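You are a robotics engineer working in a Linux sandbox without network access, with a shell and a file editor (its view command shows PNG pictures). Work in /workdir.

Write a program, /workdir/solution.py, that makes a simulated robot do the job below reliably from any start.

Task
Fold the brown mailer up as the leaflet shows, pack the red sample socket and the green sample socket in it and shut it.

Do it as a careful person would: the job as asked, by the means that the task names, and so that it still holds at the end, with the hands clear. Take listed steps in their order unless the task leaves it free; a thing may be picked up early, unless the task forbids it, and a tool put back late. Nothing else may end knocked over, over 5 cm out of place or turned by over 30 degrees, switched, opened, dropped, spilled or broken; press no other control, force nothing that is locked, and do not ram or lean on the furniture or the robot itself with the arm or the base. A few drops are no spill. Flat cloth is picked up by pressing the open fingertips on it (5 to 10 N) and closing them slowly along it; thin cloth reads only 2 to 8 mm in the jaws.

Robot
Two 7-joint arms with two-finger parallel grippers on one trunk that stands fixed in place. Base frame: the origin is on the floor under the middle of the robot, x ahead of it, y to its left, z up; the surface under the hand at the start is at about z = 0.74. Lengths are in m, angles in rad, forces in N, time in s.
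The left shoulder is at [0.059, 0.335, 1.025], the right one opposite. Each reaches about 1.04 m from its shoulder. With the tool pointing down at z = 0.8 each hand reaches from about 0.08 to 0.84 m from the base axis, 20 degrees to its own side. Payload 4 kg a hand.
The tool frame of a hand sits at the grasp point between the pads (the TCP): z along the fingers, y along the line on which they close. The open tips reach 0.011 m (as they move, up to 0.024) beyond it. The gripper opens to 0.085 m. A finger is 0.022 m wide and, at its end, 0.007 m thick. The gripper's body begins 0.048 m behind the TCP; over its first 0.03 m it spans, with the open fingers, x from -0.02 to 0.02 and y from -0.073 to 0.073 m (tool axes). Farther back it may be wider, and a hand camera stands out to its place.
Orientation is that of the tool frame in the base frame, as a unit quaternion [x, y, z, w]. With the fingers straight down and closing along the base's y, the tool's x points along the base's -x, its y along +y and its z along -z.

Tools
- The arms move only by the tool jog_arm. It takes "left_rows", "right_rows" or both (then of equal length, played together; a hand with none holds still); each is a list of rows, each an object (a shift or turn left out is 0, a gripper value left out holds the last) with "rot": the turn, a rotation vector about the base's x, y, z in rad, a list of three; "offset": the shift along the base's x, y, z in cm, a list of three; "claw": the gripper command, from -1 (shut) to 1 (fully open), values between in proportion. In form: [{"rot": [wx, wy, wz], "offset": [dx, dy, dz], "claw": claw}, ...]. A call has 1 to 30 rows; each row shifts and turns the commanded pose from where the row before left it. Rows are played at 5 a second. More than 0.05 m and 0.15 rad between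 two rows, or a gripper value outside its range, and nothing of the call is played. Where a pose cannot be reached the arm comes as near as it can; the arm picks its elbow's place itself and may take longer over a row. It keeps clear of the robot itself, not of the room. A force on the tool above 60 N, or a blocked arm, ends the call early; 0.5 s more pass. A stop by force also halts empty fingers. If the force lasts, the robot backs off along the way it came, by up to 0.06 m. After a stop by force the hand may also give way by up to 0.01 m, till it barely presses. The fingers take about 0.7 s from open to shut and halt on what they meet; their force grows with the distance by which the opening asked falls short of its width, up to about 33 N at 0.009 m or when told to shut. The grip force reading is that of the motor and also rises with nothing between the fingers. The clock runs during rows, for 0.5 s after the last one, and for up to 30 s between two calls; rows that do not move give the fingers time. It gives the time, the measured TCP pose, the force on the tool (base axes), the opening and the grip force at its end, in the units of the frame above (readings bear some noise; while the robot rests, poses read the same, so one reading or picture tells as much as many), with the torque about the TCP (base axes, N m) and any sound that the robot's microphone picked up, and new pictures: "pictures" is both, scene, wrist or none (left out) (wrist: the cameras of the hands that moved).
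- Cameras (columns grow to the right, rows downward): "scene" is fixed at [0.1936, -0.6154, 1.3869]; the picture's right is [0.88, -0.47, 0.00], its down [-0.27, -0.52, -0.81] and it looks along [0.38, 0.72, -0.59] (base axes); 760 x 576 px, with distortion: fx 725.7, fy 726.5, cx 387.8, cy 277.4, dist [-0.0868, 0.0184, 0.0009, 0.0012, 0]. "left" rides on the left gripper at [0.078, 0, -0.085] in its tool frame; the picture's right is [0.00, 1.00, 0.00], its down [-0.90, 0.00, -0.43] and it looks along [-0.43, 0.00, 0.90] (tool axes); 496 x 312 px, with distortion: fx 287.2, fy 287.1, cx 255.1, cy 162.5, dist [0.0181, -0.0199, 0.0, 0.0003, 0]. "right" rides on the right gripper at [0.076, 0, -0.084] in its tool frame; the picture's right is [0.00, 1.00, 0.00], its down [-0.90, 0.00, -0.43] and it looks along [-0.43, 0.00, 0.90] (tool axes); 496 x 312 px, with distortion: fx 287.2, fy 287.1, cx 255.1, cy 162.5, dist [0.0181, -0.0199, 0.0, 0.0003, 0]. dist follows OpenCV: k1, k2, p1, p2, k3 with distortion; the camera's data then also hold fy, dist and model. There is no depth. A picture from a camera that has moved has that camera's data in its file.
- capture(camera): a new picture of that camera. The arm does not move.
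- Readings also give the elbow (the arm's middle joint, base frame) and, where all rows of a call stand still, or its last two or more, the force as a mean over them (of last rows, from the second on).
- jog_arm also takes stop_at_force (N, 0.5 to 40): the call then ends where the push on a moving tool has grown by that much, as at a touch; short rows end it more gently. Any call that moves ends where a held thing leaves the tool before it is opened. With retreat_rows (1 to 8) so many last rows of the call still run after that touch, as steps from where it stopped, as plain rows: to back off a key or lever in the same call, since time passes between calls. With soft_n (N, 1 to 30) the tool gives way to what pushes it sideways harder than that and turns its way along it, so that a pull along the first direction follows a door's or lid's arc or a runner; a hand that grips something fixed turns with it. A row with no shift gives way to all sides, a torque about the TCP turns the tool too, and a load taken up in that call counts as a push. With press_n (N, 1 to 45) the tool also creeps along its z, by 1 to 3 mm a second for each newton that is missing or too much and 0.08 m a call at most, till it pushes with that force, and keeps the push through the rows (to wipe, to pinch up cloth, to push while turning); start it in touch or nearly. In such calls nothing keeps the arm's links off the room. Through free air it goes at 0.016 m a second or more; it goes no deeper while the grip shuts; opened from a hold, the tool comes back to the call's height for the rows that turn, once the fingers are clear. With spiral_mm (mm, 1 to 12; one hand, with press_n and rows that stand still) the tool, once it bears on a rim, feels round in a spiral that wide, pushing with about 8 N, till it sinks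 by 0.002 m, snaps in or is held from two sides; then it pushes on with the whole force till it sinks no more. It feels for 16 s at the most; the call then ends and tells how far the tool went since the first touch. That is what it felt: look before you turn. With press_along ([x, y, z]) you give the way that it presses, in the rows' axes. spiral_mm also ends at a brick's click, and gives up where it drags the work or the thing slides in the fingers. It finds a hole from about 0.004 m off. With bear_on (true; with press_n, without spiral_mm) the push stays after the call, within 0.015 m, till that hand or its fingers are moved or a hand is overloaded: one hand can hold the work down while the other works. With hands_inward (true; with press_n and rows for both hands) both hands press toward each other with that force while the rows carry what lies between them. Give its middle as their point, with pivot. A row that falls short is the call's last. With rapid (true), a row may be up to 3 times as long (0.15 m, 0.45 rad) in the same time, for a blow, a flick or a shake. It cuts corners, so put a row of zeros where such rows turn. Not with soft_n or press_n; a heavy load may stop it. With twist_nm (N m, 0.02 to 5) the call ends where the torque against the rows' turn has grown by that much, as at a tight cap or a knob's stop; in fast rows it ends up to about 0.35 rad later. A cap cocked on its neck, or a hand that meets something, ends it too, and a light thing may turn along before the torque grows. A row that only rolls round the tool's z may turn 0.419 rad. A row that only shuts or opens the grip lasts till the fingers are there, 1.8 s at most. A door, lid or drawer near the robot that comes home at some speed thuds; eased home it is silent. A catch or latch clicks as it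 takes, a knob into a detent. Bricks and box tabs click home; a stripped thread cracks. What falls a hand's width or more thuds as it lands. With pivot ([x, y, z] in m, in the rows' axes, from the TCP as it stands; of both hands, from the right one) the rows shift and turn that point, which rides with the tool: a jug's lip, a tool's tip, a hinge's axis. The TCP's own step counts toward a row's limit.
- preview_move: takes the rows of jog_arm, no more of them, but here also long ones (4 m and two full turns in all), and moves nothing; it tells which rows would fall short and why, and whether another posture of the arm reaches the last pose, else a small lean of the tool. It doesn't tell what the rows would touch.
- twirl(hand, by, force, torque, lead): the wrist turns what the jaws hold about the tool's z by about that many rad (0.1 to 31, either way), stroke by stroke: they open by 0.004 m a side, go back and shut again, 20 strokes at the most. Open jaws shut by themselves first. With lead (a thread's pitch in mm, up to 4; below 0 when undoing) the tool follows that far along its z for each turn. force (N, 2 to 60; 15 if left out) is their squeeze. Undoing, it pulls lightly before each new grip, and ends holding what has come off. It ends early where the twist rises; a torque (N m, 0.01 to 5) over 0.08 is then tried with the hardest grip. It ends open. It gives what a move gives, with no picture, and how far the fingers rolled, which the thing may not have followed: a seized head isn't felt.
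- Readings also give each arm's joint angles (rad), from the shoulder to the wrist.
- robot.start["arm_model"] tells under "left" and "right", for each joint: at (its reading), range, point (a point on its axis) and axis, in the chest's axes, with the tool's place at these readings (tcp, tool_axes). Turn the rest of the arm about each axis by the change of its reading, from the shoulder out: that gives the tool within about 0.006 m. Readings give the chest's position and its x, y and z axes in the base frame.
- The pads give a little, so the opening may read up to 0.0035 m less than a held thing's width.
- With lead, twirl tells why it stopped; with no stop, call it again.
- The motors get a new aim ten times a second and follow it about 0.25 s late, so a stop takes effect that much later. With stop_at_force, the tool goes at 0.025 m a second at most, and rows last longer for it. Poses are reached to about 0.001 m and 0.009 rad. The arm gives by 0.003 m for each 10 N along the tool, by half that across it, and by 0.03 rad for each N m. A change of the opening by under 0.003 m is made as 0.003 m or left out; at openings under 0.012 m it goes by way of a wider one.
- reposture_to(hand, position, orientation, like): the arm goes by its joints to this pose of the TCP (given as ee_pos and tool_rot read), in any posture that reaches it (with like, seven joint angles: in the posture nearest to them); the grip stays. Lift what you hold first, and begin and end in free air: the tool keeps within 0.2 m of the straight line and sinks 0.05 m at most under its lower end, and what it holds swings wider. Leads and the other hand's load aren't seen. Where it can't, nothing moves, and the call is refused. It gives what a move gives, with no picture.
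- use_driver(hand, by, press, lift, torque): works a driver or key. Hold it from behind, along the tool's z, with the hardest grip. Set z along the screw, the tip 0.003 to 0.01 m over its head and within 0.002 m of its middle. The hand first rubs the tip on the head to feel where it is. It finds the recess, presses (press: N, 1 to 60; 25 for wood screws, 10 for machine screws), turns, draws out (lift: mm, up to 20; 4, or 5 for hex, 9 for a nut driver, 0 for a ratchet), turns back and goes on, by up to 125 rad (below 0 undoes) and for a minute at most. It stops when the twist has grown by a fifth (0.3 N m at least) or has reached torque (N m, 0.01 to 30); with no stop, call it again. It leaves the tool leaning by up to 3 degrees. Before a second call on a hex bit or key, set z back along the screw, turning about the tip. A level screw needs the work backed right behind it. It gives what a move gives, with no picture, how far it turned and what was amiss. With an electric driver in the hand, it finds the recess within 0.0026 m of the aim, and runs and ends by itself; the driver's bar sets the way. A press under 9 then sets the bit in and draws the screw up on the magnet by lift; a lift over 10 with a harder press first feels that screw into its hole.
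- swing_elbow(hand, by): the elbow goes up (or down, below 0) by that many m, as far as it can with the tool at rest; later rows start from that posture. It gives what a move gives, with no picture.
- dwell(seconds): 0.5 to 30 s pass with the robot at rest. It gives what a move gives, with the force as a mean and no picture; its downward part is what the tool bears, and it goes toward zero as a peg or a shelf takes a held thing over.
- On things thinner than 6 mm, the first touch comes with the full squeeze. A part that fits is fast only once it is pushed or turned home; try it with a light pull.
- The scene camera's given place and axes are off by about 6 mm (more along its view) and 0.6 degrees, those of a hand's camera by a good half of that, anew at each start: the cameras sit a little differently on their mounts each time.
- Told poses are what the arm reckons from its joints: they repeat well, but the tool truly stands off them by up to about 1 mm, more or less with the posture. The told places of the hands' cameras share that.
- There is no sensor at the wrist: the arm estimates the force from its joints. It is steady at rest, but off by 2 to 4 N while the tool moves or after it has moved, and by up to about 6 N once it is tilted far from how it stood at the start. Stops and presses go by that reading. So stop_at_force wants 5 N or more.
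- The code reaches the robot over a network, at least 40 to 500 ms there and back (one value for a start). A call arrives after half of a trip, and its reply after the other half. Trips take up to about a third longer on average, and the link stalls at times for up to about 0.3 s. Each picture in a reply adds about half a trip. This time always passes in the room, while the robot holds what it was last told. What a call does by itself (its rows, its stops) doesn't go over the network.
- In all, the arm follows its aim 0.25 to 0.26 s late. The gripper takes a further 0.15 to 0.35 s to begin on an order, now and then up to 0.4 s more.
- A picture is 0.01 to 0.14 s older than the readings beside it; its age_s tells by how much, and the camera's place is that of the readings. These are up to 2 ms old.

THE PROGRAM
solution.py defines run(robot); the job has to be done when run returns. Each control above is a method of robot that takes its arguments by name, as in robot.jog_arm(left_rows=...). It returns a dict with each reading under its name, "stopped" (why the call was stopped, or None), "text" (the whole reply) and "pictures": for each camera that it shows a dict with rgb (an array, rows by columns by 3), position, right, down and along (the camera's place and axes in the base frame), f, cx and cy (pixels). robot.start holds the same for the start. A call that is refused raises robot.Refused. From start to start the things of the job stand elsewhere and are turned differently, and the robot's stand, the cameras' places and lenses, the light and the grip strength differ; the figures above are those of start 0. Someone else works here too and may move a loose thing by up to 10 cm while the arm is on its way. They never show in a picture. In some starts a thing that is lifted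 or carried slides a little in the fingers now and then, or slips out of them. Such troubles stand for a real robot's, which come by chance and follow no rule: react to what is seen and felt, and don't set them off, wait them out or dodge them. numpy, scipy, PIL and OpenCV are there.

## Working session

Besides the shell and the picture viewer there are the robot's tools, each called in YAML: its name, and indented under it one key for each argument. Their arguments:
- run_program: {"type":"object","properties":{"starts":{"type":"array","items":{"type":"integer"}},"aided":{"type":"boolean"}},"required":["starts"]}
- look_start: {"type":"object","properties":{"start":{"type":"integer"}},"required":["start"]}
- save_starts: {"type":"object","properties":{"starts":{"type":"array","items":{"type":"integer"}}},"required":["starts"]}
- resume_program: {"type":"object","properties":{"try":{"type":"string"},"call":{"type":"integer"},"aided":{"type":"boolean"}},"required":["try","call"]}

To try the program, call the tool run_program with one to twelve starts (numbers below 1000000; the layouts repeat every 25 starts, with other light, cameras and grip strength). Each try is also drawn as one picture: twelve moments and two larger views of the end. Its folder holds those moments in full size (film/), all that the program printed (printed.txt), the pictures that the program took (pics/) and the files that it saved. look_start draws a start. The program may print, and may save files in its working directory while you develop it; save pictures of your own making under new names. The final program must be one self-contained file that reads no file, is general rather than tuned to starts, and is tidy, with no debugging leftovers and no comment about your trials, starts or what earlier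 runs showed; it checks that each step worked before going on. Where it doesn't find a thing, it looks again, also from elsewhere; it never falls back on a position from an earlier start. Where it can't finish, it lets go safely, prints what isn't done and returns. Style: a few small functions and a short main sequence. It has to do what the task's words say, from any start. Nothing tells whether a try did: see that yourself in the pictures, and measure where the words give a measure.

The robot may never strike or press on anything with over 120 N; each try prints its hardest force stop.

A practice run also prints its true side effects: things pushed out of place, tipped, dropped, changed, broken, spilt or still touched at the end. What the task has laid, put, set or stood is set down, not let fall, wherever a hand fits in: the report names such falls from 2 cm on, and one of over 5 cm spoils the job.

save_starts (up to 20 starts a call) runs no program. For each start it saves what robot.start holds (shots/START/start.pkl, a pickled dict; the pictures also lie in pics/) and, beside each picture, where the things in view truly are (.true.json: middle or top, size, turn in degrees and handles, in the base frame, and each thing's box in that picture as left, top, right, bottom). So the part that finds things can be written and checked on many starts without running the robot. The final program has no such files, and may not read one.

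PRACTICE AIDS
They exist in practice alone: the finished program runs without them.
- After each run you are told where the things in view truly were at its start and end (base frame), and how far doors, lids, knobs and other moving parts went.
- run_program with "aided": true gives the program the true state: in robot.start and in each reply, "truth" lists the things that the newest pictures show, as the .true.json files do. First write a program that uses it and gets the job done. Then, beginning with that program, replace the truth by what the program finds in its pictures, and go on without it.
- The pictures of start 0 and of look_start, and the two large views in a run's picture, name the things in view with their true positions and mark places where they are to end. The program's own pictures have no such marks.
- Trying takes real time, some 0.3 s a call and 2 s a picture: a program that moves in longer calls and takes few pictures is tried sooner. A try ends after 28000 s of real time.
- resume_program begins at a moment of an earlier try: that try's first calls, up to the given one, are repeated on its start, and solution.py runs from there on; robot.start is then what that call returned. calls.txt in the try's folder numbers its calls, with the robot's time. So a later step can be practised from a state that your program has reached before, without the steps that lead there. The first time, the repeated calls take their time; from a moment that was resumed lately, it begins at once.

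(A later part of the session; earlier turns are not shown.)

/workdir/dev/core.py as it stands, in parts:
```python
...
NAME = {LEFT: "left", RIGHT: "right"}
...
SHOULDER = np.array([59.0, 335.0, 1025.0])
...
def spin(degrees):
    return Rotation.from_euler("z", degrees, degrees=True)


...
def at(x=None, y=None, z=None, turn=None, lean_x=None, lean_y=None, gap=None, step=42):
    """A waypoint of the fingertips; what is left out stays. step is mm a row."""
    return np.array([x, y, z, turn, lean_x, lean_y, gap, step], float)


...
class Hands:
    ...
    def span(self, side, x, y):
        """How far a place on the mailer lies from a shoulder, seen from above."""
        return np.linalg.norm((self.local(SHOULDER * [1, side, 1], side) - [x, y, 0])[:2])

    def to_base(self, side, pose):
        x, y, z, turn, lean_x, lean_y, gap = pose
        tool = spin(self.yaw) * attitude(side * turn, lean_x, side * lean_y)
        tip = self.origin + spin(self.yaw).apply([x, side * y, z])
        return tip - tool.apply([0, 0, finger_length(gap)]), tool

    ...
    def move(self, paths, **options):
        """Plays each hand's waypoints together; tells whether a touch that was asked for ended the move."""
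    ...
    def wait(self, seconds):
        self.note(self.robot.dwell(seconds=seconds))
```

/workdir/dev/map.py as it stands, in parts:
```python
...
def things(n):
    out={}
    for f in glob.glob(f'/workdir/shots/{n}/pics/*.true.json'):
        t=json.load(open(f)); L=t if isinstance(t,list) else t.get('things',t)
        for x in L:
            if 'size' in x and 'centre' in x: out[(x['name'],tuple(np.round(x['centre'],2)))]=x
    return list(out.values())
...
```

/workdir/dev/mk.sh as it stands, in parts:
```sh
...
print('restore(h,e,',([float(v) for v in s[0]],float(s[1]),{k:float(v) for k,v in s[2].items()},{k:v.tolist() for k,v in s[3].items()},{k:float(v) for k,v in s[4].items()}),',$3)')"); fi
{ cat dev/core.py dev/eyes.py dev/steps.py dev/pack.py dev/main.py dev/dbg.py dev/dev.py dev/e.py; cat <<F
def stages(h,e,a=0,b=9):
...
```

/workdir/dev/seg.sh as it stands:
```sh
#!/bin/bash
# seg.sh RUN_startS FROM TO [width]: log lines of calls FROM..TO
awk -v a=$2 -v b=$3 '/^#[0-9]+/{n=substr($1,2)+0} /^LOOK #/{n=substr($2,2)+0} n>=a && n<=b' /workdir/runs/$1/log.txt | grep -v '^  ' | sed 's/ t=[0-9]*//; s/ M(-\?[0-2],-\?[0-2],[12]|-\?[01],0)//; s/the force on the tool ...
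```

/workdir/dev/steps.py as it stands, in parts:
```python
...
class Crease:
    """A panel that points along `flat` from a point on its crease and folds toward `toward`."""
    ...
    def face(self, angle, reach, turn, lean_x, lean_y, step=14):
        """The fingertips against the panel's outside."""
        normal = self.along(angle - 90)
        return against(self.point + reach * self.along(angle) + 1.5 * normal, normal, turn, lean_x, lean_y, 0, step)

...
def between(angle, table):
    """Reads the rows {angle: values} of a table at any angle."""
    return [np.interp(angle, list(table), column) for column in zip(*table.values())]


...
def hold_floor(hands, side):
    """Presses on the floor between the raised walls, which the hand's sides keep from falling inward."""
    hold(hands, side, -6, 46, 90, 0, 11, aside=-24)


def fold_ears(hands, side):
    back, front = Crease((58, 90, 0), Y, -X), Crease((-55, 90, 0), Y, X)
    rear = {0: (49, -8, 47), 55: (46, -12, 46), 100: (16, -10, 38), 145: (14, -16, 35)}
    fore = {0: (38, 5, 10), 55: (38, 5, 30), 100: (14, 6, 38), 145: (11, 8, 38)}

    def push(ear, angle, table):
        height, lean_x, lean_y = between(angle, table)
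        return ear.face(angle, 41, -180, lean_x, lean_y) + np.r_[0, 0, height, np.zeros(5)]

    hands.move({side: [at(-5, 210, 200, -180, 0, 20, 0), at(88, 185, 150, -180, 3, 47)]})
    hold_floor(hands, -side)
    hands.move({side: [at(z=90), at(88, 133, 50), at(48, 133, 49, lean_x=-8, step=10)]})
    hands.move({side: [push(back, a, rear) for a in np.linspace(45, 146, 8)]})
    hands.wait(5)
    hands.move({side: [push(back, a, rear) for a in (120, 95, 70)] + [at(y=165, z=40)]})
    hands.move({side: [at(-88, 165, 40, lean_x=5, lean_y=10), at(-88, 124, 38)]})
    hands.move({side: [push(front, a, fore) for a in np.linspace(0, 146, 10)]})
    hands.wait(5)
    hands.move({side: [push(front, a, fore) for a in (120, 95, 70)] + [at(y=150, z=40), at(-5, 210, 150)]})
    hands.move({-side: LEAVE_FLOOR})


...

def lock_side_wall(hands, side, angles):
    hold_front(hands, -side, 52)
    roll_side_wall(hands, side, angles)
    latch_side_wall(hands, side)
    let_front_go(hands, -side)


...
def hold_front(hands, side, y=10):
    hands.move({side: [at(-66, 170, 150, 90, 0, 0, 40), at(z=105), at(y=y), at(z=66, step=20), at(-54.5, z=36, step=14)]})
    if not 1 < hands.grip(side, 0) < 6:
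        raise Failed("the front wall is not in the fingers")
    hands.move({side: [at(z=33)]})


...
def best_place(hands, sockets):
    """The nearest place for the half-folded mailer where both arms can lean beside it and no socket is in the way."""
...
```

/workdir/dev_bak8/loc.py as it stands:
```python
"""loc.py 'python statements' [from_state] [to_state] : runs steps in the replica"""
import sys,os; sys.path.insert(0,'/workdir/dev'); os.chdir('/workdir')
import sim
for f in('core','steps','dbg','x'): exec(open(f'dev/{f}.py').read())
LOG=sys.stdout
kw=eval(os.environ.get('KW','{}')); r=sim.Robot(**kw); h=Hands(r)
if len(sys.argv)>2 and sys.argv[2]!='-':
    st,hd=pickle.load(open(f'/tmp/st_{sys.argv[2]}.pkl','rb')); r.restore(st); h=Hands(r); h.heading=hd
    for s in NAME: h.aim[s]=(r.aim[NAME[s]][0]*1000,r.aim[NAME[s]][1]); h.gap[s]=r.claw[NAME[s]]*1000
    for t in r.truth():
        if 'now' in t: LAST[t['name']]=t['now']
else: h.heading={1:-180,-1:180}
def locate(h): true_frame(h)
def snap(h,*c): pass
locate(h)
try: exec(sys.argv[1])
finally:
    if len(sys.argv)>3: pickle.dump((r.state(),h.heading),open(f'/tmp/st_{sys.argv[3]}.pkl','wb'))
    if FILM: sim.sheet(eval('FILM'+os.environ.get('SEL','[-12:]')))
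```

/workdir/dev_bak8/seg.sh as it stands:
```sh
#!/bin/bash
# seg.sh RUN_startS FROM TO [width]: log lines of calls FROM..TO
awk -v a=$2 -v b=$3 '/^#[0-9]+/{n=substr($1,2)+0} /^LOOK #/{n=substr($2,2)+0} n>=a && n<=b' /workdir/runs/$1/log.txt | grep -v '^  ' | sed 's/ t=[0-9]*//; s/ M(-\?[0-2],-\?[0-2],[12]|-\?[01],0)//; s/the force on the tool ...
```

View /workdir/v/a.png

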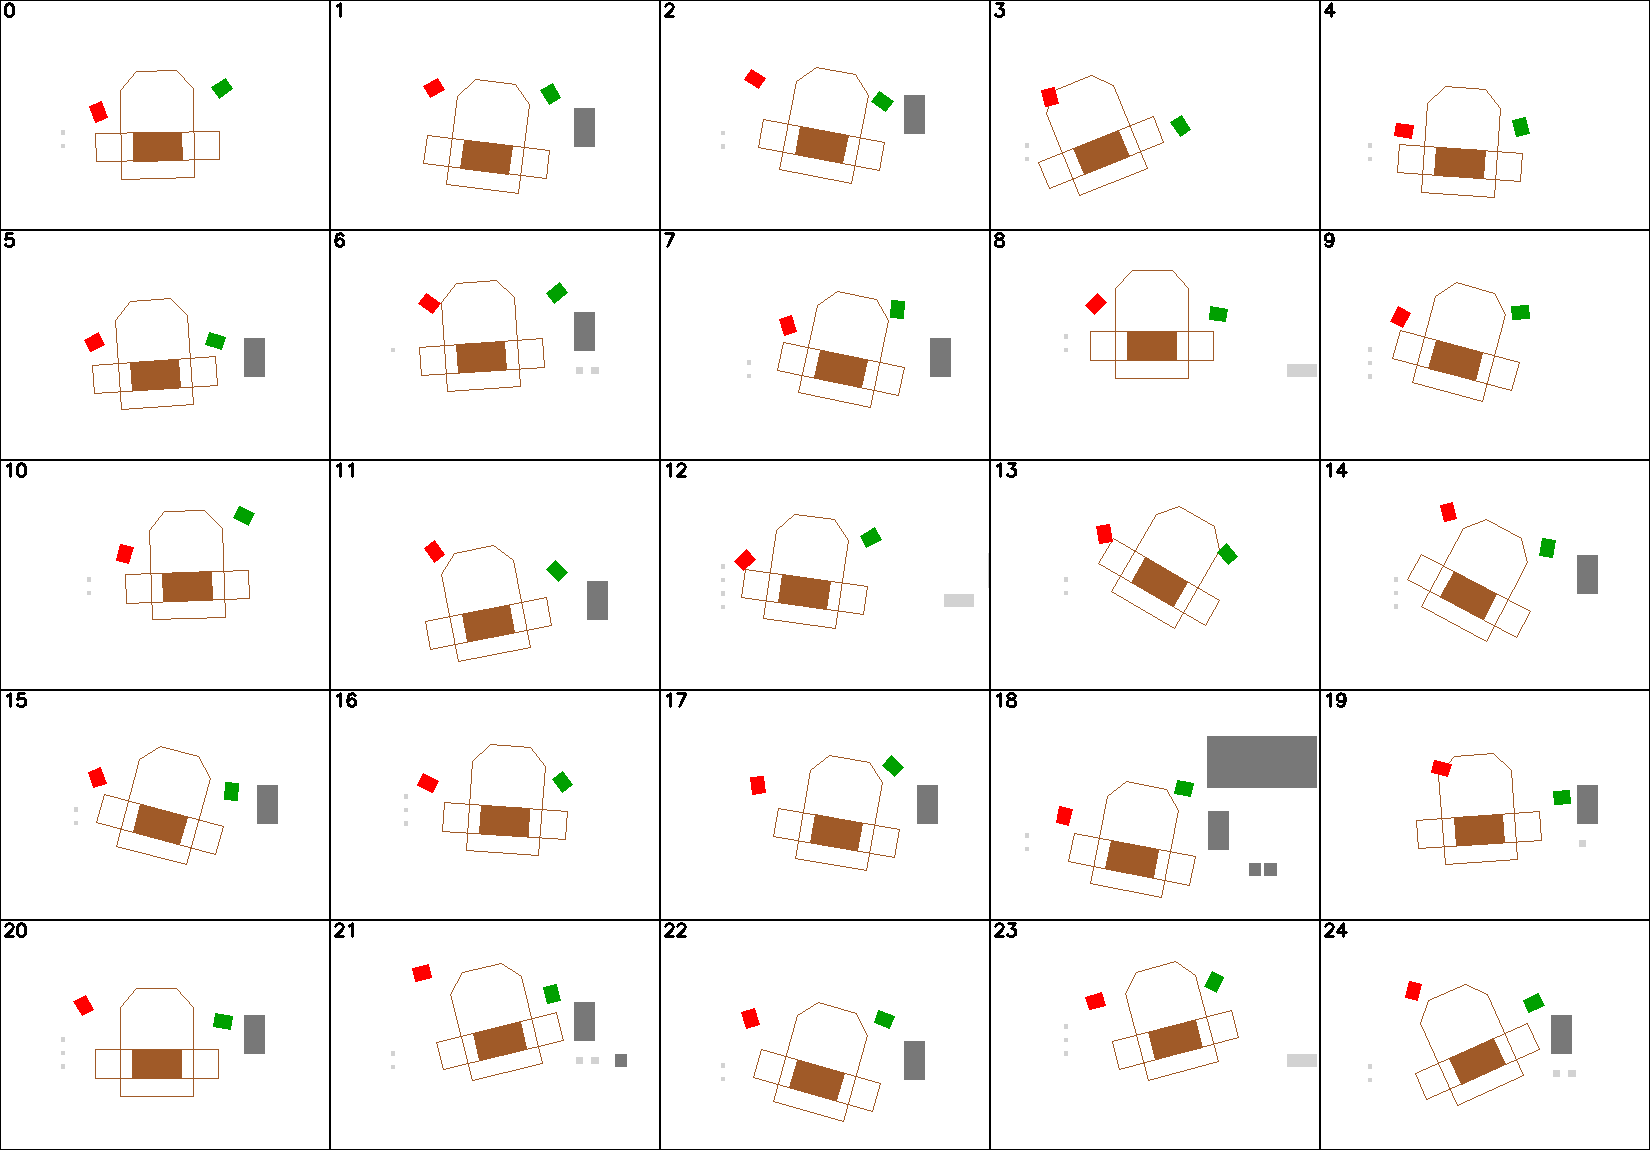

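```bash
cd /workdir; dev/seg.sh 042_start143 121 141 210; dev/seg.sh 042_start143 162 182 210; cat > dev/lay2.py <<'E'
import sys; sys.path.insert(0,'/workdir/dev')
from map import things
for f in('core','steps'): exec(open(f'/workdir/dev/{f}.py').read())
class H: pass
for n in range(25):
    T={x['name']:x for x in things(n)}; m=T['brown mailer']; h=H(); h.origin=np.r_[np.array(m['centre'][:2])*1000,740]; h.yaw=(m['yaw']+180)%180-90
    h.origin[0]=max(h.origin[0]+3,330)
    so=[np.array(T[c+' sample socket']['centre'])*1000 for c in('red','green')]
    x,y,yaw=best_place(h,so)
    d=[[round(np.linalg.norm([x,y,740]+spin(yaw).apply([a,s*b,285])-SHOULDER*[1,s,1])) for a,b in((0,370),(-63,252))] for s in NAME]
    print(n,h.origin[:2].round(),h.yaw,'->',round(x),round(y),round(yaw),d,[spin(-yaw).apply(p-[x,y,740])[:2].round().tolist() for p in so])
E
python3 dev/lay2.py
```

```text
LOOK #121 slide_box R (352,88,6) e(1,-1,0.9) [86,82,9]
#122 ears l(87,186,151) F(-3,-0,1) j-81,53,163 
#124  r(-31,40,124) F(-1,0,1) j-7,40,-128 
#125  r(-5,40,4) F(-6,3,25) j-7,23,-122 
#126 down r(-5,40,4) F(-7,4,30) j-7,23,-122 
#127 ears l(48,133,49) F(0,-0,1) j-64,14,149 Lbe=30 
#128 ears l(23,61,6) F(-2,3,1) j-35,-13,136 M(5,-2,1|-4,0) back=70 Lbe=130 Lwing=47 
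#129 wait M(5,-1,1|-4,0) 
#130 ears l(32,165,40) F(-1,-2,0) j-66,20,148 M(5,-1,1|-4,0) back=64 Lbe=62 Lwing=24 Rbe=-9 
#131 ears l(-88,123,38) F(-1,1,1) j-56,30,110 M(5,-1,1|-4,0) lid=5 
#132 ears l(-18,61,7) F(1,2,4) j-52,8,127 M(5,-1,1|-4,0) Lfe=155 
#133 wait M(5,-1,1|-4,0) 
#134 ears l(-6,210,149) F(-3,-2,1) j-90,55,148 M(5,-1,1|-4,0) front=82 Lfe=92 
#135 ears r(-30,40,120) F(-0,-1,0) j-6,40,-127 M(4,-1,1|-4,0) 
#136  l(-9,149,249) F(0,-1,0) j-104,58,128 r(-9,150,249) F(-0,-1,-0) j-26,54,-26 M(4,-1,1|-4,0) 
#139  l(-10,150,249) F(-1,-0,1) j-106,61,-2 r(-10,150,250) F(1,-0,-1) j-63,52,132 M(4,-1,1|-4,0) 
LOOK #141 ears L NOT (358,88,2) e(2,-0,0.0) Lfe=95/92 Lbe=64/62 [83,64,6]
LOOK #162 ears L (358,88,2) e(1,-1,0.2) Lfe=94/92 Lbe=87/87 [81,71,6]
#163  l(-9,149,340) F(-1,-0,-0) j-58,83,3 
NOTE reposture [-62, 4, -60, 117, -19, 62, -1] [-30, 29, -83, 109, 19, 53, 110]
#165 ears r(88,185,149) F(1,-0,-0) j-82,42,142 
#167  l(-30,40,123) F(-1,-1,1) j-13,34,-113 
#168  l(-4,40,4) F(-5,1,35) j-14,10,-114 
#169 ears r(49,133,57) F(3,4,17) j-51,-8,132 back=87 lid=2 Rbe=17 
#170 ears r(20,113,53) F(1,-1,-1) j-39,-23,137 M(-7,14,1|-5,0) lid=0 Rbe=49 stopped in row 5 (right hand):  66 N 
STOPPED ears R stopped in row 5 (right hand):  66 N 
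#171 grip16 l(-3,39,5) F(-1,-1,3) j-14,9,-114 M(-9,16,1|-6,0) back=83 Rbe=45 
#172 grip16 r(20,113,54) F(1,-1,-1) j-39,-23,137 M(-9,16,1|-6,0) Rbe=52 
#173 off l(-6,60,112) F(-0,-1,-1) j-17,31,-110 M(-10,20,1|-7,0) Rbe=43 
#174 off r(1,189,130) F(-1,0,-1) j-71,4,128 M(-10,20,1|-7,0) Rbe=33 
#175  r(1,192,339) F(2,-1,1) j-117,46,127 M(-10,20,1|-7,0) 
NOTE reposture [9, 17, -17, 127, -8, 31, -110] [-49, 51, -71, 139, 50, 4, 128]
#177  l(-10,150,250) F(-1,-2,0) j-18,63,1 r(-9,150,250) F(0,-1,-1) j-53,51,136 M(-10,20,1|-7,0) 
#180  l(-10,150,250) F(-1,-1,1) j-47,62,175 r(-10,151,250) F(1,-1,-0) j-21,53,-28 M(-10,20,1|-7,0) 
LOOK #182 ears R NOT (348,107,-4) e(1,-1,0.5) Rfe=-10/-9 Rbe=37/33 [81,82,4]
0 [393.  28.] 1.0 -> 443 28 7 [[344, 298], [429, 368]] [[107.0, 216.0], [140.0, -267.0]]
1 [352.  32.] -7.0 -> 422 32 -4 [[394, 321], [337, 307]] [[178.0, 216.0], [186.0, -235.0]]
2 [399.  13.] -11.0 -> 429 13 -5 [[405, 336], [338, 303]] [[198.0, 273.0], [155.0, -221.0]]
3 [370. 206.] 22.0 -> 430 206 7 [[404, 300], [451, 442]] [[174.0, 178.0], [2.0, -307.0]]
4 [330.  96.] -4.0 -> 340 96 2 [[298, 210], [300, 288]] [[118.0, 212.0], [117.0, -238.0]]
5 [398.  37.] 4.0 -> 408 37 1 [[350, 286], [355, 314]] [[118.0, 232.0], [114.0, -232.0]]
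6 [468.  51.] 4.0 -> 468 51 4 [[393, 331], [435, 386]] [[217.0, 186.0], [222.0, -305.0]]
7 [422. -62.] -12.0 -> 422 -62 0 [[364, 333], [376, 301]] [[166.0, 205.0], [227.0, -218.0]]
8 [510.  11.] 0.0 -> 510 11 0 [[453, 395], [452, 399]] [[160.0, 215.0], [119.0, -255.0]]
9 [454. 112.] -15.0 -> 454 112 0 [[421, 333], [402, 385]] [[164.0, 213.0], [182.0, -248.0]]
10 [470. -87.] 2.0 -> 470 -87 2 [[401, 381], [441, 357]] [[131.0, 238.0], [262.0, -226.0]]
11 [330.  25.] 11.0 -> 420 25 -1 [[372, 308], [355, 313]] [[178.0, 211.0], [113.0, -262.0]]
12 [450.  80.] -8.0 -> 450 80 -8 [[456, 364], [343, 341]] [[85.0, 243.0], [239.0, -225.0]]
13 [487. -17.] -30.0 -> 487 -17 -6 [[467, 403], [393, 347]] [[160.0, 229.0], [132.0, -250.0]]
14 [435.  62.] -28.0 -> 435 62 -4 [[413, 331], [351, 331]] [[314.0, 101.0], [202.0, -290.0]]
15 [439.  19.] -15.0 -> 439 19 -6 [[422, 349], [342, 311]] [[151.0, 259.0], [152.0, -262.0]]
16 [452. -38.] -4.0 -> 452 -38 -4 [[419, 367], [374, 317]] [[122.0, 305.0], [164.0, -211.0]]
17 [407. -44.] -10.0 -> 437 -44 -4 [[404, 355], [361, 301]] [[129.0, 312.0], [238.0, -202.0]]
18 [330.  88.] -11.0 -> 360 88 1 [[319, 234], [312, 296]] [[113.0, 259.0], [211.0, -204.0]]
19 [418.  22.] 4.0 -> 438 22 4 [[358, 306], [405, 349]] [[224.0, 131.0], [79.0, -324.0]]
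20 [402.  31.] 0.0 -> 422 31 0 [[369, 304], [363, 321]] [[203.0, 282.0], [142.0, -254.0]]
21 [491. -19.] 14.0 -> 491 -19 5 [[400, 364], [467, 396]] [[283.0, 276.0], [161.0, -215.0]]
22 [339.  31.] -16.0 -> 419 31 -4 [[391, 318], [334, 304]] [[139.0, 266.0], [169.0, -248.0]]
23 [496. -79.] 15.0 -> 496 -79 3 [[420, 397], [470, 387]] [[162.0, 300.0], [210.0, -159.0]]
24 [413.  29.] 24.0 -> 453 29 9 [[341, 300], [452, 386]] [[264.0, 207.0], [145.0, -243.0]]
```

```bash
cd /workdir; cat dev/lf.sh; cat > /tmp/t1.py <<'E'
def ears2(hands, side, rear):
    back = Crease((58, 90, 0), Y, -X)
    def push(ear, angle, table):
        height, lean_x, lean_y = between(angle, table)
        return ear.face(angle, 41, -180, lean_x, lean_y) + np.r_[0, 0, height, np.zeros(5)]
    hands.move({side: [at(-5, 210, 200, -180, 0, 20, 0), at(88, 185, 150, -180, 3, 47)]})
    hold_floor(hands, -side)
    hands.move({side: [at(z=90), at(88, 133, 50), at(48, 133, 49, lean_x=rear[0][1], step=10)]})
    for a in np.linspace(45, 146, 8):
        p = push(back, a, rear); hands.move({side: [p]})
        tcp, tool = hands.to_base(side, p[:7]); print('     span', round(np.linalg.norm(tcp - tool.apply([0, 0, 310]) - SHOULDER * [1, side, 1])))
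    hands.wait(5)
    hands.move({side: [push(back, a, rear) for a in (120, 95, 70)] + [at(y=165, z=40)]})
E
KW="dict($(cat /tmp/kw.txt | sed 's/^dict(//; s/)$//'),c=(0.34,0.096),yaw=2,socks=((118,212,0),(117,-238,0)),mu=0.35)"; echo $KW > /tmp/kw4.txt
KW=$KW python3 dev/loc.py 'exec(open("/tmp/t1.py").read()); up(h); ears2(h,LEFT,{0: (49, -4, 50), 55: (46, -5, 52), 100: (22, -4, 52), 145: (20, -6, 52)})' | cut -c1-220
```

```text
#!/bin/bash
sed 's/ t=[0-9]*//; s/ M(-\?[0-2],-\?[0-2],[12]|-\?[01],0)//; s/ F(-\?0,-\?0,-\?0)//; s/lidwing/wing/g; s/tuckflap/flap/g; s/ear//g' | cut -c1-${1:-200}
#1  t=2 l(-10,150,250) F(0,-0,-0) r(-10,150,250) F(0,-0,-0) M(0,0,1|0,0) back=85 front=86 Lbe=-11 Lfe=-11 lid=9 Rbe=-11 Rfe=-11  
#2  t=4 l(88,185,150) F(-0,-0,0) M(-0,0,1|0,0)  
#4  t=14 r(-30,40,124) F(0,0,0) M(-0,0,1|0,0)  
#5  t=16 r(-6,40,5) F(0,3,42) M(0,0,1|-0,0)  R.knuckle~front:6 R.coupler~front:1 R.driver~lid:1 R.coupler~lid:0 R.driver~Rlidwing:7 R.coupler~Rlidwing:7
#6  t=18 l(50,133,49) F(3,-0,1) M(-0,0,1|0,0) Lbe=28 lid=7  R.bcoupler>lid:2N R.coupler~front:1 R.driver~lid:1 R.driver~Rlidwing:8 R.coupler~Rlidwing:8 L.knuckle~red:3 L.driver~red:7 L.coupler~red:2 L.coupler~Llidwing:6
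#7  t=19 l(43,125,42) F(2,1,0) M(-0,0,1|0,0) Lbe=43  R.bcoupler>lid:2N L.bplate>Lbackear:3N L.coupler~Llidwing:6 R.coupler~front:1 R.driver~lid:1 R.driver~Rlidwing:8 R.coupler~Rlidwing:8
     span 322
#8  t=20 l(36,117,39) F(2,1,0) M(-0,0,1|0,0) Lbe=57  R.bcoupler>lid:3N L.bplate>Lbackear:3N L.coupler~Llidwing:4 R.coupler~front:1 R.driver~lid:1 R.driver~Rlidwing:8 R.coupler~Rlidwing:8
     span 314
#9  t=20 l(30,108,32) F(1,2,1) M(-0,0,1|0,0) Lbe=72  R.bcoupler>lid:2N L.coupler~Llidwing:7 R.coupler~front:1 R.driver~lid:1 R.driver~Rlidwing:8 R.coupler~Rlidwing:8
     span 308
#10  t=21 l(20,98,23) F(1,2,1) M(-0,0,1|0,0) Lbe=88  R.bcoupler>lid:2N R.coupler~front:1 R.driver~lid:1 R.coupler~Rlidwing:8 R.driver~Rlidwing:8
     span 298
#11  t=22 l(12,87,16) F(1,3,1) M(-0,0,1|0,0) Lbe=104  R.bcoupler>lid:1N R.coupler~front:1 R.driver~lid:1 R.driver~Rlidwing:8 R.coupler~Rlidwing:8 R.wrist~tuckflap:8
     span 289
#12  t=23 l(10,77,15) F(1,3,-0) M(-0,0,1|0,0) Lbe=118 lid=9  R.bcoupler>lid:1N R.coupler~front:1 R.driver~lid:1 R.coupler~Rlidwing:8 R.wrist~tuckflap:7 R.driver~Rlidwing:8
     span 282
#13  t=24 l(16,69,14) F(-0,3,0) M(-0,0,1|0,0) Lbe=133  R.bcoupler>lid:0N R.wrist~tuckflap:7 R.coupler~front:2 R.driver~lid:1 R.driver~Rlidwing:8 R.coupler~Rlidwing:8
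     span 281
#14  t=24 l(23,61,14) F(-1,2,0) M(-0,0,1|0,0) Lbe=147  R.wrist~tuckflap:7 R.coupler~front:2 R.driver~lid:1 R.driver~Rlidwing:8 R.coupler~lid:0 R.coupler~Rlidwing:8 L.box~Llidwing:7
     span 283
#15 wait t=30 M(-0,0,1|0,0) back=82  L.box~Llidwing:7 R.coupler~front:2 R.driver~lid:5 R.coupler~lid:4
#16  t=32 l(31,165,40) F(0,-0,-0) M(-0,0,1|0,0) back=85 Lbe=86  L.box~Llidwing:8 R.driver~lid:1 R.coupler~lid:1 R.coupler~front:2
```

```bash
cd /workdir; for T in '{0: (49, -6, 47), 55: (46, -8, 47), 100: (18, -7, 46), 145: (16, -9, 46)}' '{0: (49, -8, 47), 55: (46, -12, 46), 100: (16, -10, 38), 145: (14, -16, 35)}'; do KW=$(cat /tmp/kw4.txt | sed 's/c=(0.34/c=(0.44/') python3 dev/loc.py "exec(open('/tmp/t1.py').read()); up(h); ears2(h,LEFT,$T)" | sed 's/R\.[a-z]*[~>][A-Za-z]*:[0-9N]*//g' | dev/lf.sh 160 | tail -n +5 | grep -v span; done;  KW=$(cat /tmp/kw4.txt) python3 dev/loc.py "exec(open('/tmp/t1.py').read()); up(h); ears2(h,LEFT,{0: (49, -6, 47), 55: (46, -8, 47), 100: (18, -7, 46), 145: (16, -9, 46)})" | sed 's/R\.[a-z]*[~>][A-Za-z]*:[0-9N]*//g' | dev/lf.sh 160 | tail -n 10
```

```text
#6  l(50,133,49) F(3,-0,1) Lbe=29 lid=7       L.knuckle~red:3 L.coupler~red:2 L.coupler~Lwing:6
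#7  l(43,126,43) F(2,1,0) Lbe=44   L.bplate>Lback:10N L.coupler~Lwing:2    L.knuckle~Lwing:8  L.driver~Lwing:7
#8  l(36,118,40) F(2,2,0) Lbe=58   L.bplate>Lback:3N L.driver~Lwing:7 L.coupler~Lwing:3    
#9  l(31,109,31) F(1,2,0) Lbe=72   L.bplate>Lback:3N    
#10  l(20,98,21) F(1,2,0) Lbe=88   L.bplate>Lback:3N     
#11  l(13,88,13) F(1,3,1) Lbe=104       
#12  l(11,78,11) F(1,3,-0) Lbe=118 lid=9       
#13  l(16,69,10) F(-0,3,0) Lbe=133        L.box~Lwing:4
#14  l(23,63,10) F(-1,4,1) Lbe=147  L.box>Lwing:3N L.aplate>base:1N     -0 
#15 wait  L.aplate>base:2N L.box>Lwing:3N   
#16  l(31,165,40) Lbe=86  L.box~Lwing:0    
#6  l(50,133,49) F(3,-0,1) Lbe=29 lid=7       L.knuckle~red:3 L.driver~red:7 L.coupler~red:2 L.coupler~Lwing:6
#7  l(43,126,44) F(2,2,0) Lbe=45   L.bplate>Lback:12N L.coupler~Lwing:5    
#8  l(36,118,40) F(2,2,0) Lbe=59   L.bplate>Lback:3N L.coupler~Lwing:7    
#9  l(31,109,31) F(1,2,0) Lbe=73   L.bplate>Lback:3N    
#10  l(21,99,20) F(1,2,0) Lbe=89  L.bplate>Lback:3N      
#11  l(13,89,11) F(0,2,0) Lbe=105   L.bplate>Lback:3N      L.box~Lwing:8
#12  l(10,78,9) F(-0,2,0) Lbe=118 lid=9  L.bplate>Lback:3N     -0 
#13  l(15,71,9) F(-2,5,4) Lbe=131    
#14  l(22,64,9) F(-4,7,7) back=81 Lbe=142    
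#15 wait    
#16  l(31,165,40) back=85 Lbe=84  L.bplate>Lback:1N    
#11  l(13,88,13) F(1,3,1) Lbe=104       
     span 263
#12  l(11,78,11) F(1,3,-0) Lbe=118 lid=9       
     span 255
#13  l(16,69,10) F(-0,3,0) Lbe=133        L.box~Lwing:5
     span 256
#14  l(23,62,9) F(-1,3,-0) Lbe=148  L.box>Lwing:1N     -0 
     span 259
#15 wait  L.box>Lwing:1N L.aplate>base:0N   
#16  l(31,165,40) Lbe=87  L.box~Lwing:0    
```

```bash
cd /workdir; python3 - <<'E'
s=open('dev/steps.py').read()
s=s.replace('''    fore = {0: (38, 5, 10)''','''    if hands.span(side, -63, 252) < 275:
        rear.update({55: (46, -8, 50), 100: (22, -4, 52), 145: (20, -6, 52)})
    fore = {0: (38, 5, 10)''')
s=s.replace('''def lock_side_wall(hands, side, angles):
    hold_front(hands, -side, 52)
''','''def lock_side_wall(hands, side, angles):
    """The ears must not stand high under the wall's top, so the front wall is held upright and the lid is pushed there."""
    hold_front(hands, -side, 52)
    hands.move({side: [at(110, 170, 265, -160, 0, 10, 0), at(y=60), at(z=215), at(36, step=20), at(), at(90, step=12), at(y=190)]})
''')
open('dev/steps.py','w').write(s)
E
dev/seg.sh 042_start128 36 76 230; dev/seg.sh 042_start148 33 50 200
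```

```text
LOOK #36 front R (370,207,23) e(0,-0,0.5) front=85/84 [85,0,-0]
#37  l(-11,151,340) F(0,-1,-2) j28,80,164 
NOTE reposture [7, -9, 31, 126, -17, 63, 175] [22, 30, -24, 81, -8, 65, -26]
#40 _back_wa r(235,104,9) F(0,-0,-0) j-47,60,121 
#41  l(-5,-11,124) F(-1,-1,1) j-37,37,93 
#42  l(-4,-9,4) F(5,0,58) j-7,13,55 
#43 p r(235,103,4) F(-0,0,-1) j-46,59,121 stopped in row 3 (left hand):  60 N 
STOPPED raise_back R stopped in row 3 (left hand):  60 N 
#46 grip85 l(-5,-7,5) F(-2,1,7) j-8,14,56 
#47 grip16 r(235,102,4) F(-0,-0,-0) j-46,59,120 
#48 off l(-22,-9,112) F(-0,-0,-1) j-35,35,86 
#49 off r(205,112,110) F(-2,-1,-2) j-48,65,119 
#50  l(-10,150,250) F(-1,-1,-1) j28,63,175 r(-10,150,250) F(2,1,-1) j-69,69,123 
#53  l(-10,150,249) F(1,-1,-0) j12,64,4 r(-10,149,250) F(-0,-1,-1) j-24,65,-26 
LOOK #55 raise_back R NOT (369,207,23) e(0,-0,0.3) back=0/? [85,0,-1]
#56  l(-10,150,341) F(0,0,-2) j10,81,-5 
NOTE reposture [-16, -7, 12, 126, -21, 64, 4] [22, 31, -24, 80, -8, 65, -26]
#59 _back_wa r(237,104,9) F(-1,-1,-1) j-45,59,120 
#60  l(-5,-10,124) F(-0,0,1) j-37,38,93 
#61  l(-4,-9,4) F(2,-1,58) j-6,12,52 
#62 p r(224,105,3) F(12,-2,4) j-44,53,115 
#63 p r(193,104,76) F(-1,-0,-2) j-46,80,127 
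#64 p r(236,104,2) F(-1,-1,2) j-47,68,126 
#65 _back_wa r(52,105,142) F(2,-1,0) j-66,56,123 
#66 wait 
#67 _back_wa r(197,179,229) F(-2,1,-1) j-61,87,140 
#69  l(-3,-9,120) F(1,-1,-1) j-37,37,91 
#69 _back_wa l(-3,-9,120) F(1,-1,-1) j-37,37,91 
#70  l(-10,150,250) F(1,-1,-2) j28,63,175 r(-11,151,251) F(1,-1,-1) j-68,69,124 
#73  l(-10,150,250) F(1,-1,-1) j13,64,5 r(-10,150,251) F(1,-0,-2) j-22,66,-25 
LOOK #75 raise_back R NOT (369,207,23) e(-0,-0,0.2) back=1/? [85,1,-1]
#76  l(-10,150,340) F(1,-1,-0) j11,81,-4 
NOTE reposture [-16, -8, 13, 126, -21, 64, 5] [23, 31, -22, 80, -9, 66, -25]
#34 _back_wa l(235,104,10) F(-0,-0,-0) j-45,76,107 
#35  r(-5,-10,123) F(0,1,0) j-53,54,120 
#36  r(-4,-10,4) F(-4,5,30) j-41,39,107 
#37 down r(-4,-10,4) F(-5,6,34) j-41,39,107 
#38 p l(224,105,0) F(10,-2,3) j-44,71,104 
#39 p l(200,108,78) F(4,4,1) j-47,79,103 back=16 Lwing=10 lid=21 
#40 p l(237,104,1) F(-0,-0,1) j-44,77,109 back=0 Lwing=0 lid=4 
#41 _back_wa l(53,105,141) F(3,-1,2) j-63,35,94 back=87 Lwing=7 lid=14 
#42 wait 
#43 _back_wa l(196,180,230) F(0,-0,1) j-68,68,114 back=41 Lwing=1 lid=6 
#44 _back_wa r(-5,-10,121) F(-0,1,-1) j-53,52,120 
#45  l(-10,150,250) F(1,-2,0) j-74,55,96 r(-9,150,250) F(-0,1,1) j-69,77,149 
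#48  l(-10,150,251) F(1,-1,0) j-27,52,-47 r(-11,150,250) F(0,2,0) j-23,74,1 
LOOK #50 raise_back L (498,-77,15) e(1,-0,0.6) back=41/? [85,41,5]
```

```bash
cd /workdir; cat > dev/lay3.py <<'E'
import sys; sys.path.insert(0,'/workdir/dev')
from map import things
for f in('core','steps'): exec(open(f'/workdir/dev/{f}.py').read())
for n in range(25):
    T={x['name']:x for x in things(n)}; m=T['brown mailer']; o=np.r_[np.array(m['centre'][:2])*1000,740]; yaw=(m['yaw']+180)%180-90
    so=[(spin(-yaw).apply(np.array(T[c+' sample socket']['centre'])*1000-o)[:2].round().astype(int).tolist(),int(T[c+' sample socket']['yaw']-yaw)%180) for c in('red','green')]
    sp=[round(np.linalg.norm((o+spin(yaw).apply([235,s*104,0])-SHOULDER*[1,s,1])[:2])) for s in NAME]
    print(n,o[:2].round(),yaw,so,sp)
E
python3 dev/lay3.py; python3 - <<'E'
import sys; sys.path.insert(0,'/workdir/dev')
from map import things
for x in things(3): 
    if x['foot_top_z'][1]>0.76: print(x['name'],x['centre'],x['size'],x['yaw'])
E
grep -h "" runs/038_start128/film.png >/dev/null 2>&1; ls runs | grep -E "038|039"
```

```text
0 [390.  28.] 1.0 [([137, 225], 110), ([221, -252], 34)] [598, 626]
1 [349.  32.] -7.0 [([239, 234], 38), ([270, -216], 129)] [583, 562]
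2 [396.  13.] -11.0 [([201, 299], 158), ([210, -198], 154)] [644, 584]
3 [367. 206.] 22.0 [([273, 103], 83), ([-20, -321], 103)] [490, 776]
4 [327.  96.] -4.0 [([109, 224], 175), ([154, -224], 109)] [532, 585]
5 [395.  37.] 4.0 [([143, 225], 24), ([115, -239], 158)] [591, 644]
6 [465.  51.] 4.0 [([220, 186], 138), ([225, -305], 36)] [654, 713]
7 [419. -62.] -12.0 [([123, 236], 120), ([270, -165], 98)] [702, 581]
8 [507.  11.] 0.0 [([163, 215], 45), ([122, -255], 173)] [718, 725]
9 [451. 112.] -15.0 [([106, 249], 77), ([243, -192], 19)] [671, 657]
10 [467. -87.] 2.0 [([134, 237], 73), ([265, -226], 152)] [710, 664]
11 [325.  25.] 11.0 [([312, 151], 117), ([149, -298], 124)] [504, 599]
12 [447.  80.] -8.0 [([88, 244], 51), ([242, -225], 38)] [662, 667]
13 [484. -17.] -30.0 [([56, 276], 129), ([225, -173], 161)] [779, 587]
14 [432.  62.] -28.0 [([248, 221], 132), ([305, -181], 109)] [694, 566]
15 [436.  19.] -15.0 [([111, 280], 125), ([194, -234], 102)] [689, 608]
16 [449. -38.] -4.0 [([125, 305], 157), ([167, -211], 132)] [693, 642]
17 [404. -44.] -10.0 [([128, 329], 107), ([290, -170], 145)] [674, 578]
18 [303.  88.] -11.0 [([112, 288], 88), ([305, -144], 179)] [530, 532]
19 [415.  22.] 4.0 [([247, 129], 161), ([102, -326], 0)] [614, 656]
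20 [399.  31.] 0.0 [([226, 282], 120), ([165, -254], 171)] [609, 632]
21 [488. -19.] 14.0 [([326, 228], 0), ([128, -238], 88)] [662, 734]
22 [336.  31.] -16.0 [([160, 312], 123), ([296, -184], 175)] [596, 515]
23 [493. -79.] 15.0 [([224, 259], 1), ([175, -200], 48)] [683, 721]
24 [410.  29.] 24.0 [([348, 115], 52), ([116, -289], 179)] [536, 709]
red sample socket [0.581, 0.404, 0.768] [0.05, 0.064, 0.056] 105.0
green sample socket [0.469, -0.099, 0.768] [0.05, 0.064, 0.056] -55.0
038_start101
038_start103
038_start110
038_start118
038_start119
038_start121
038_start124
038_start127
039_start128
039_start129
039_start136
039_start138
039_start139
039_start143
039_start147
039_start148
```

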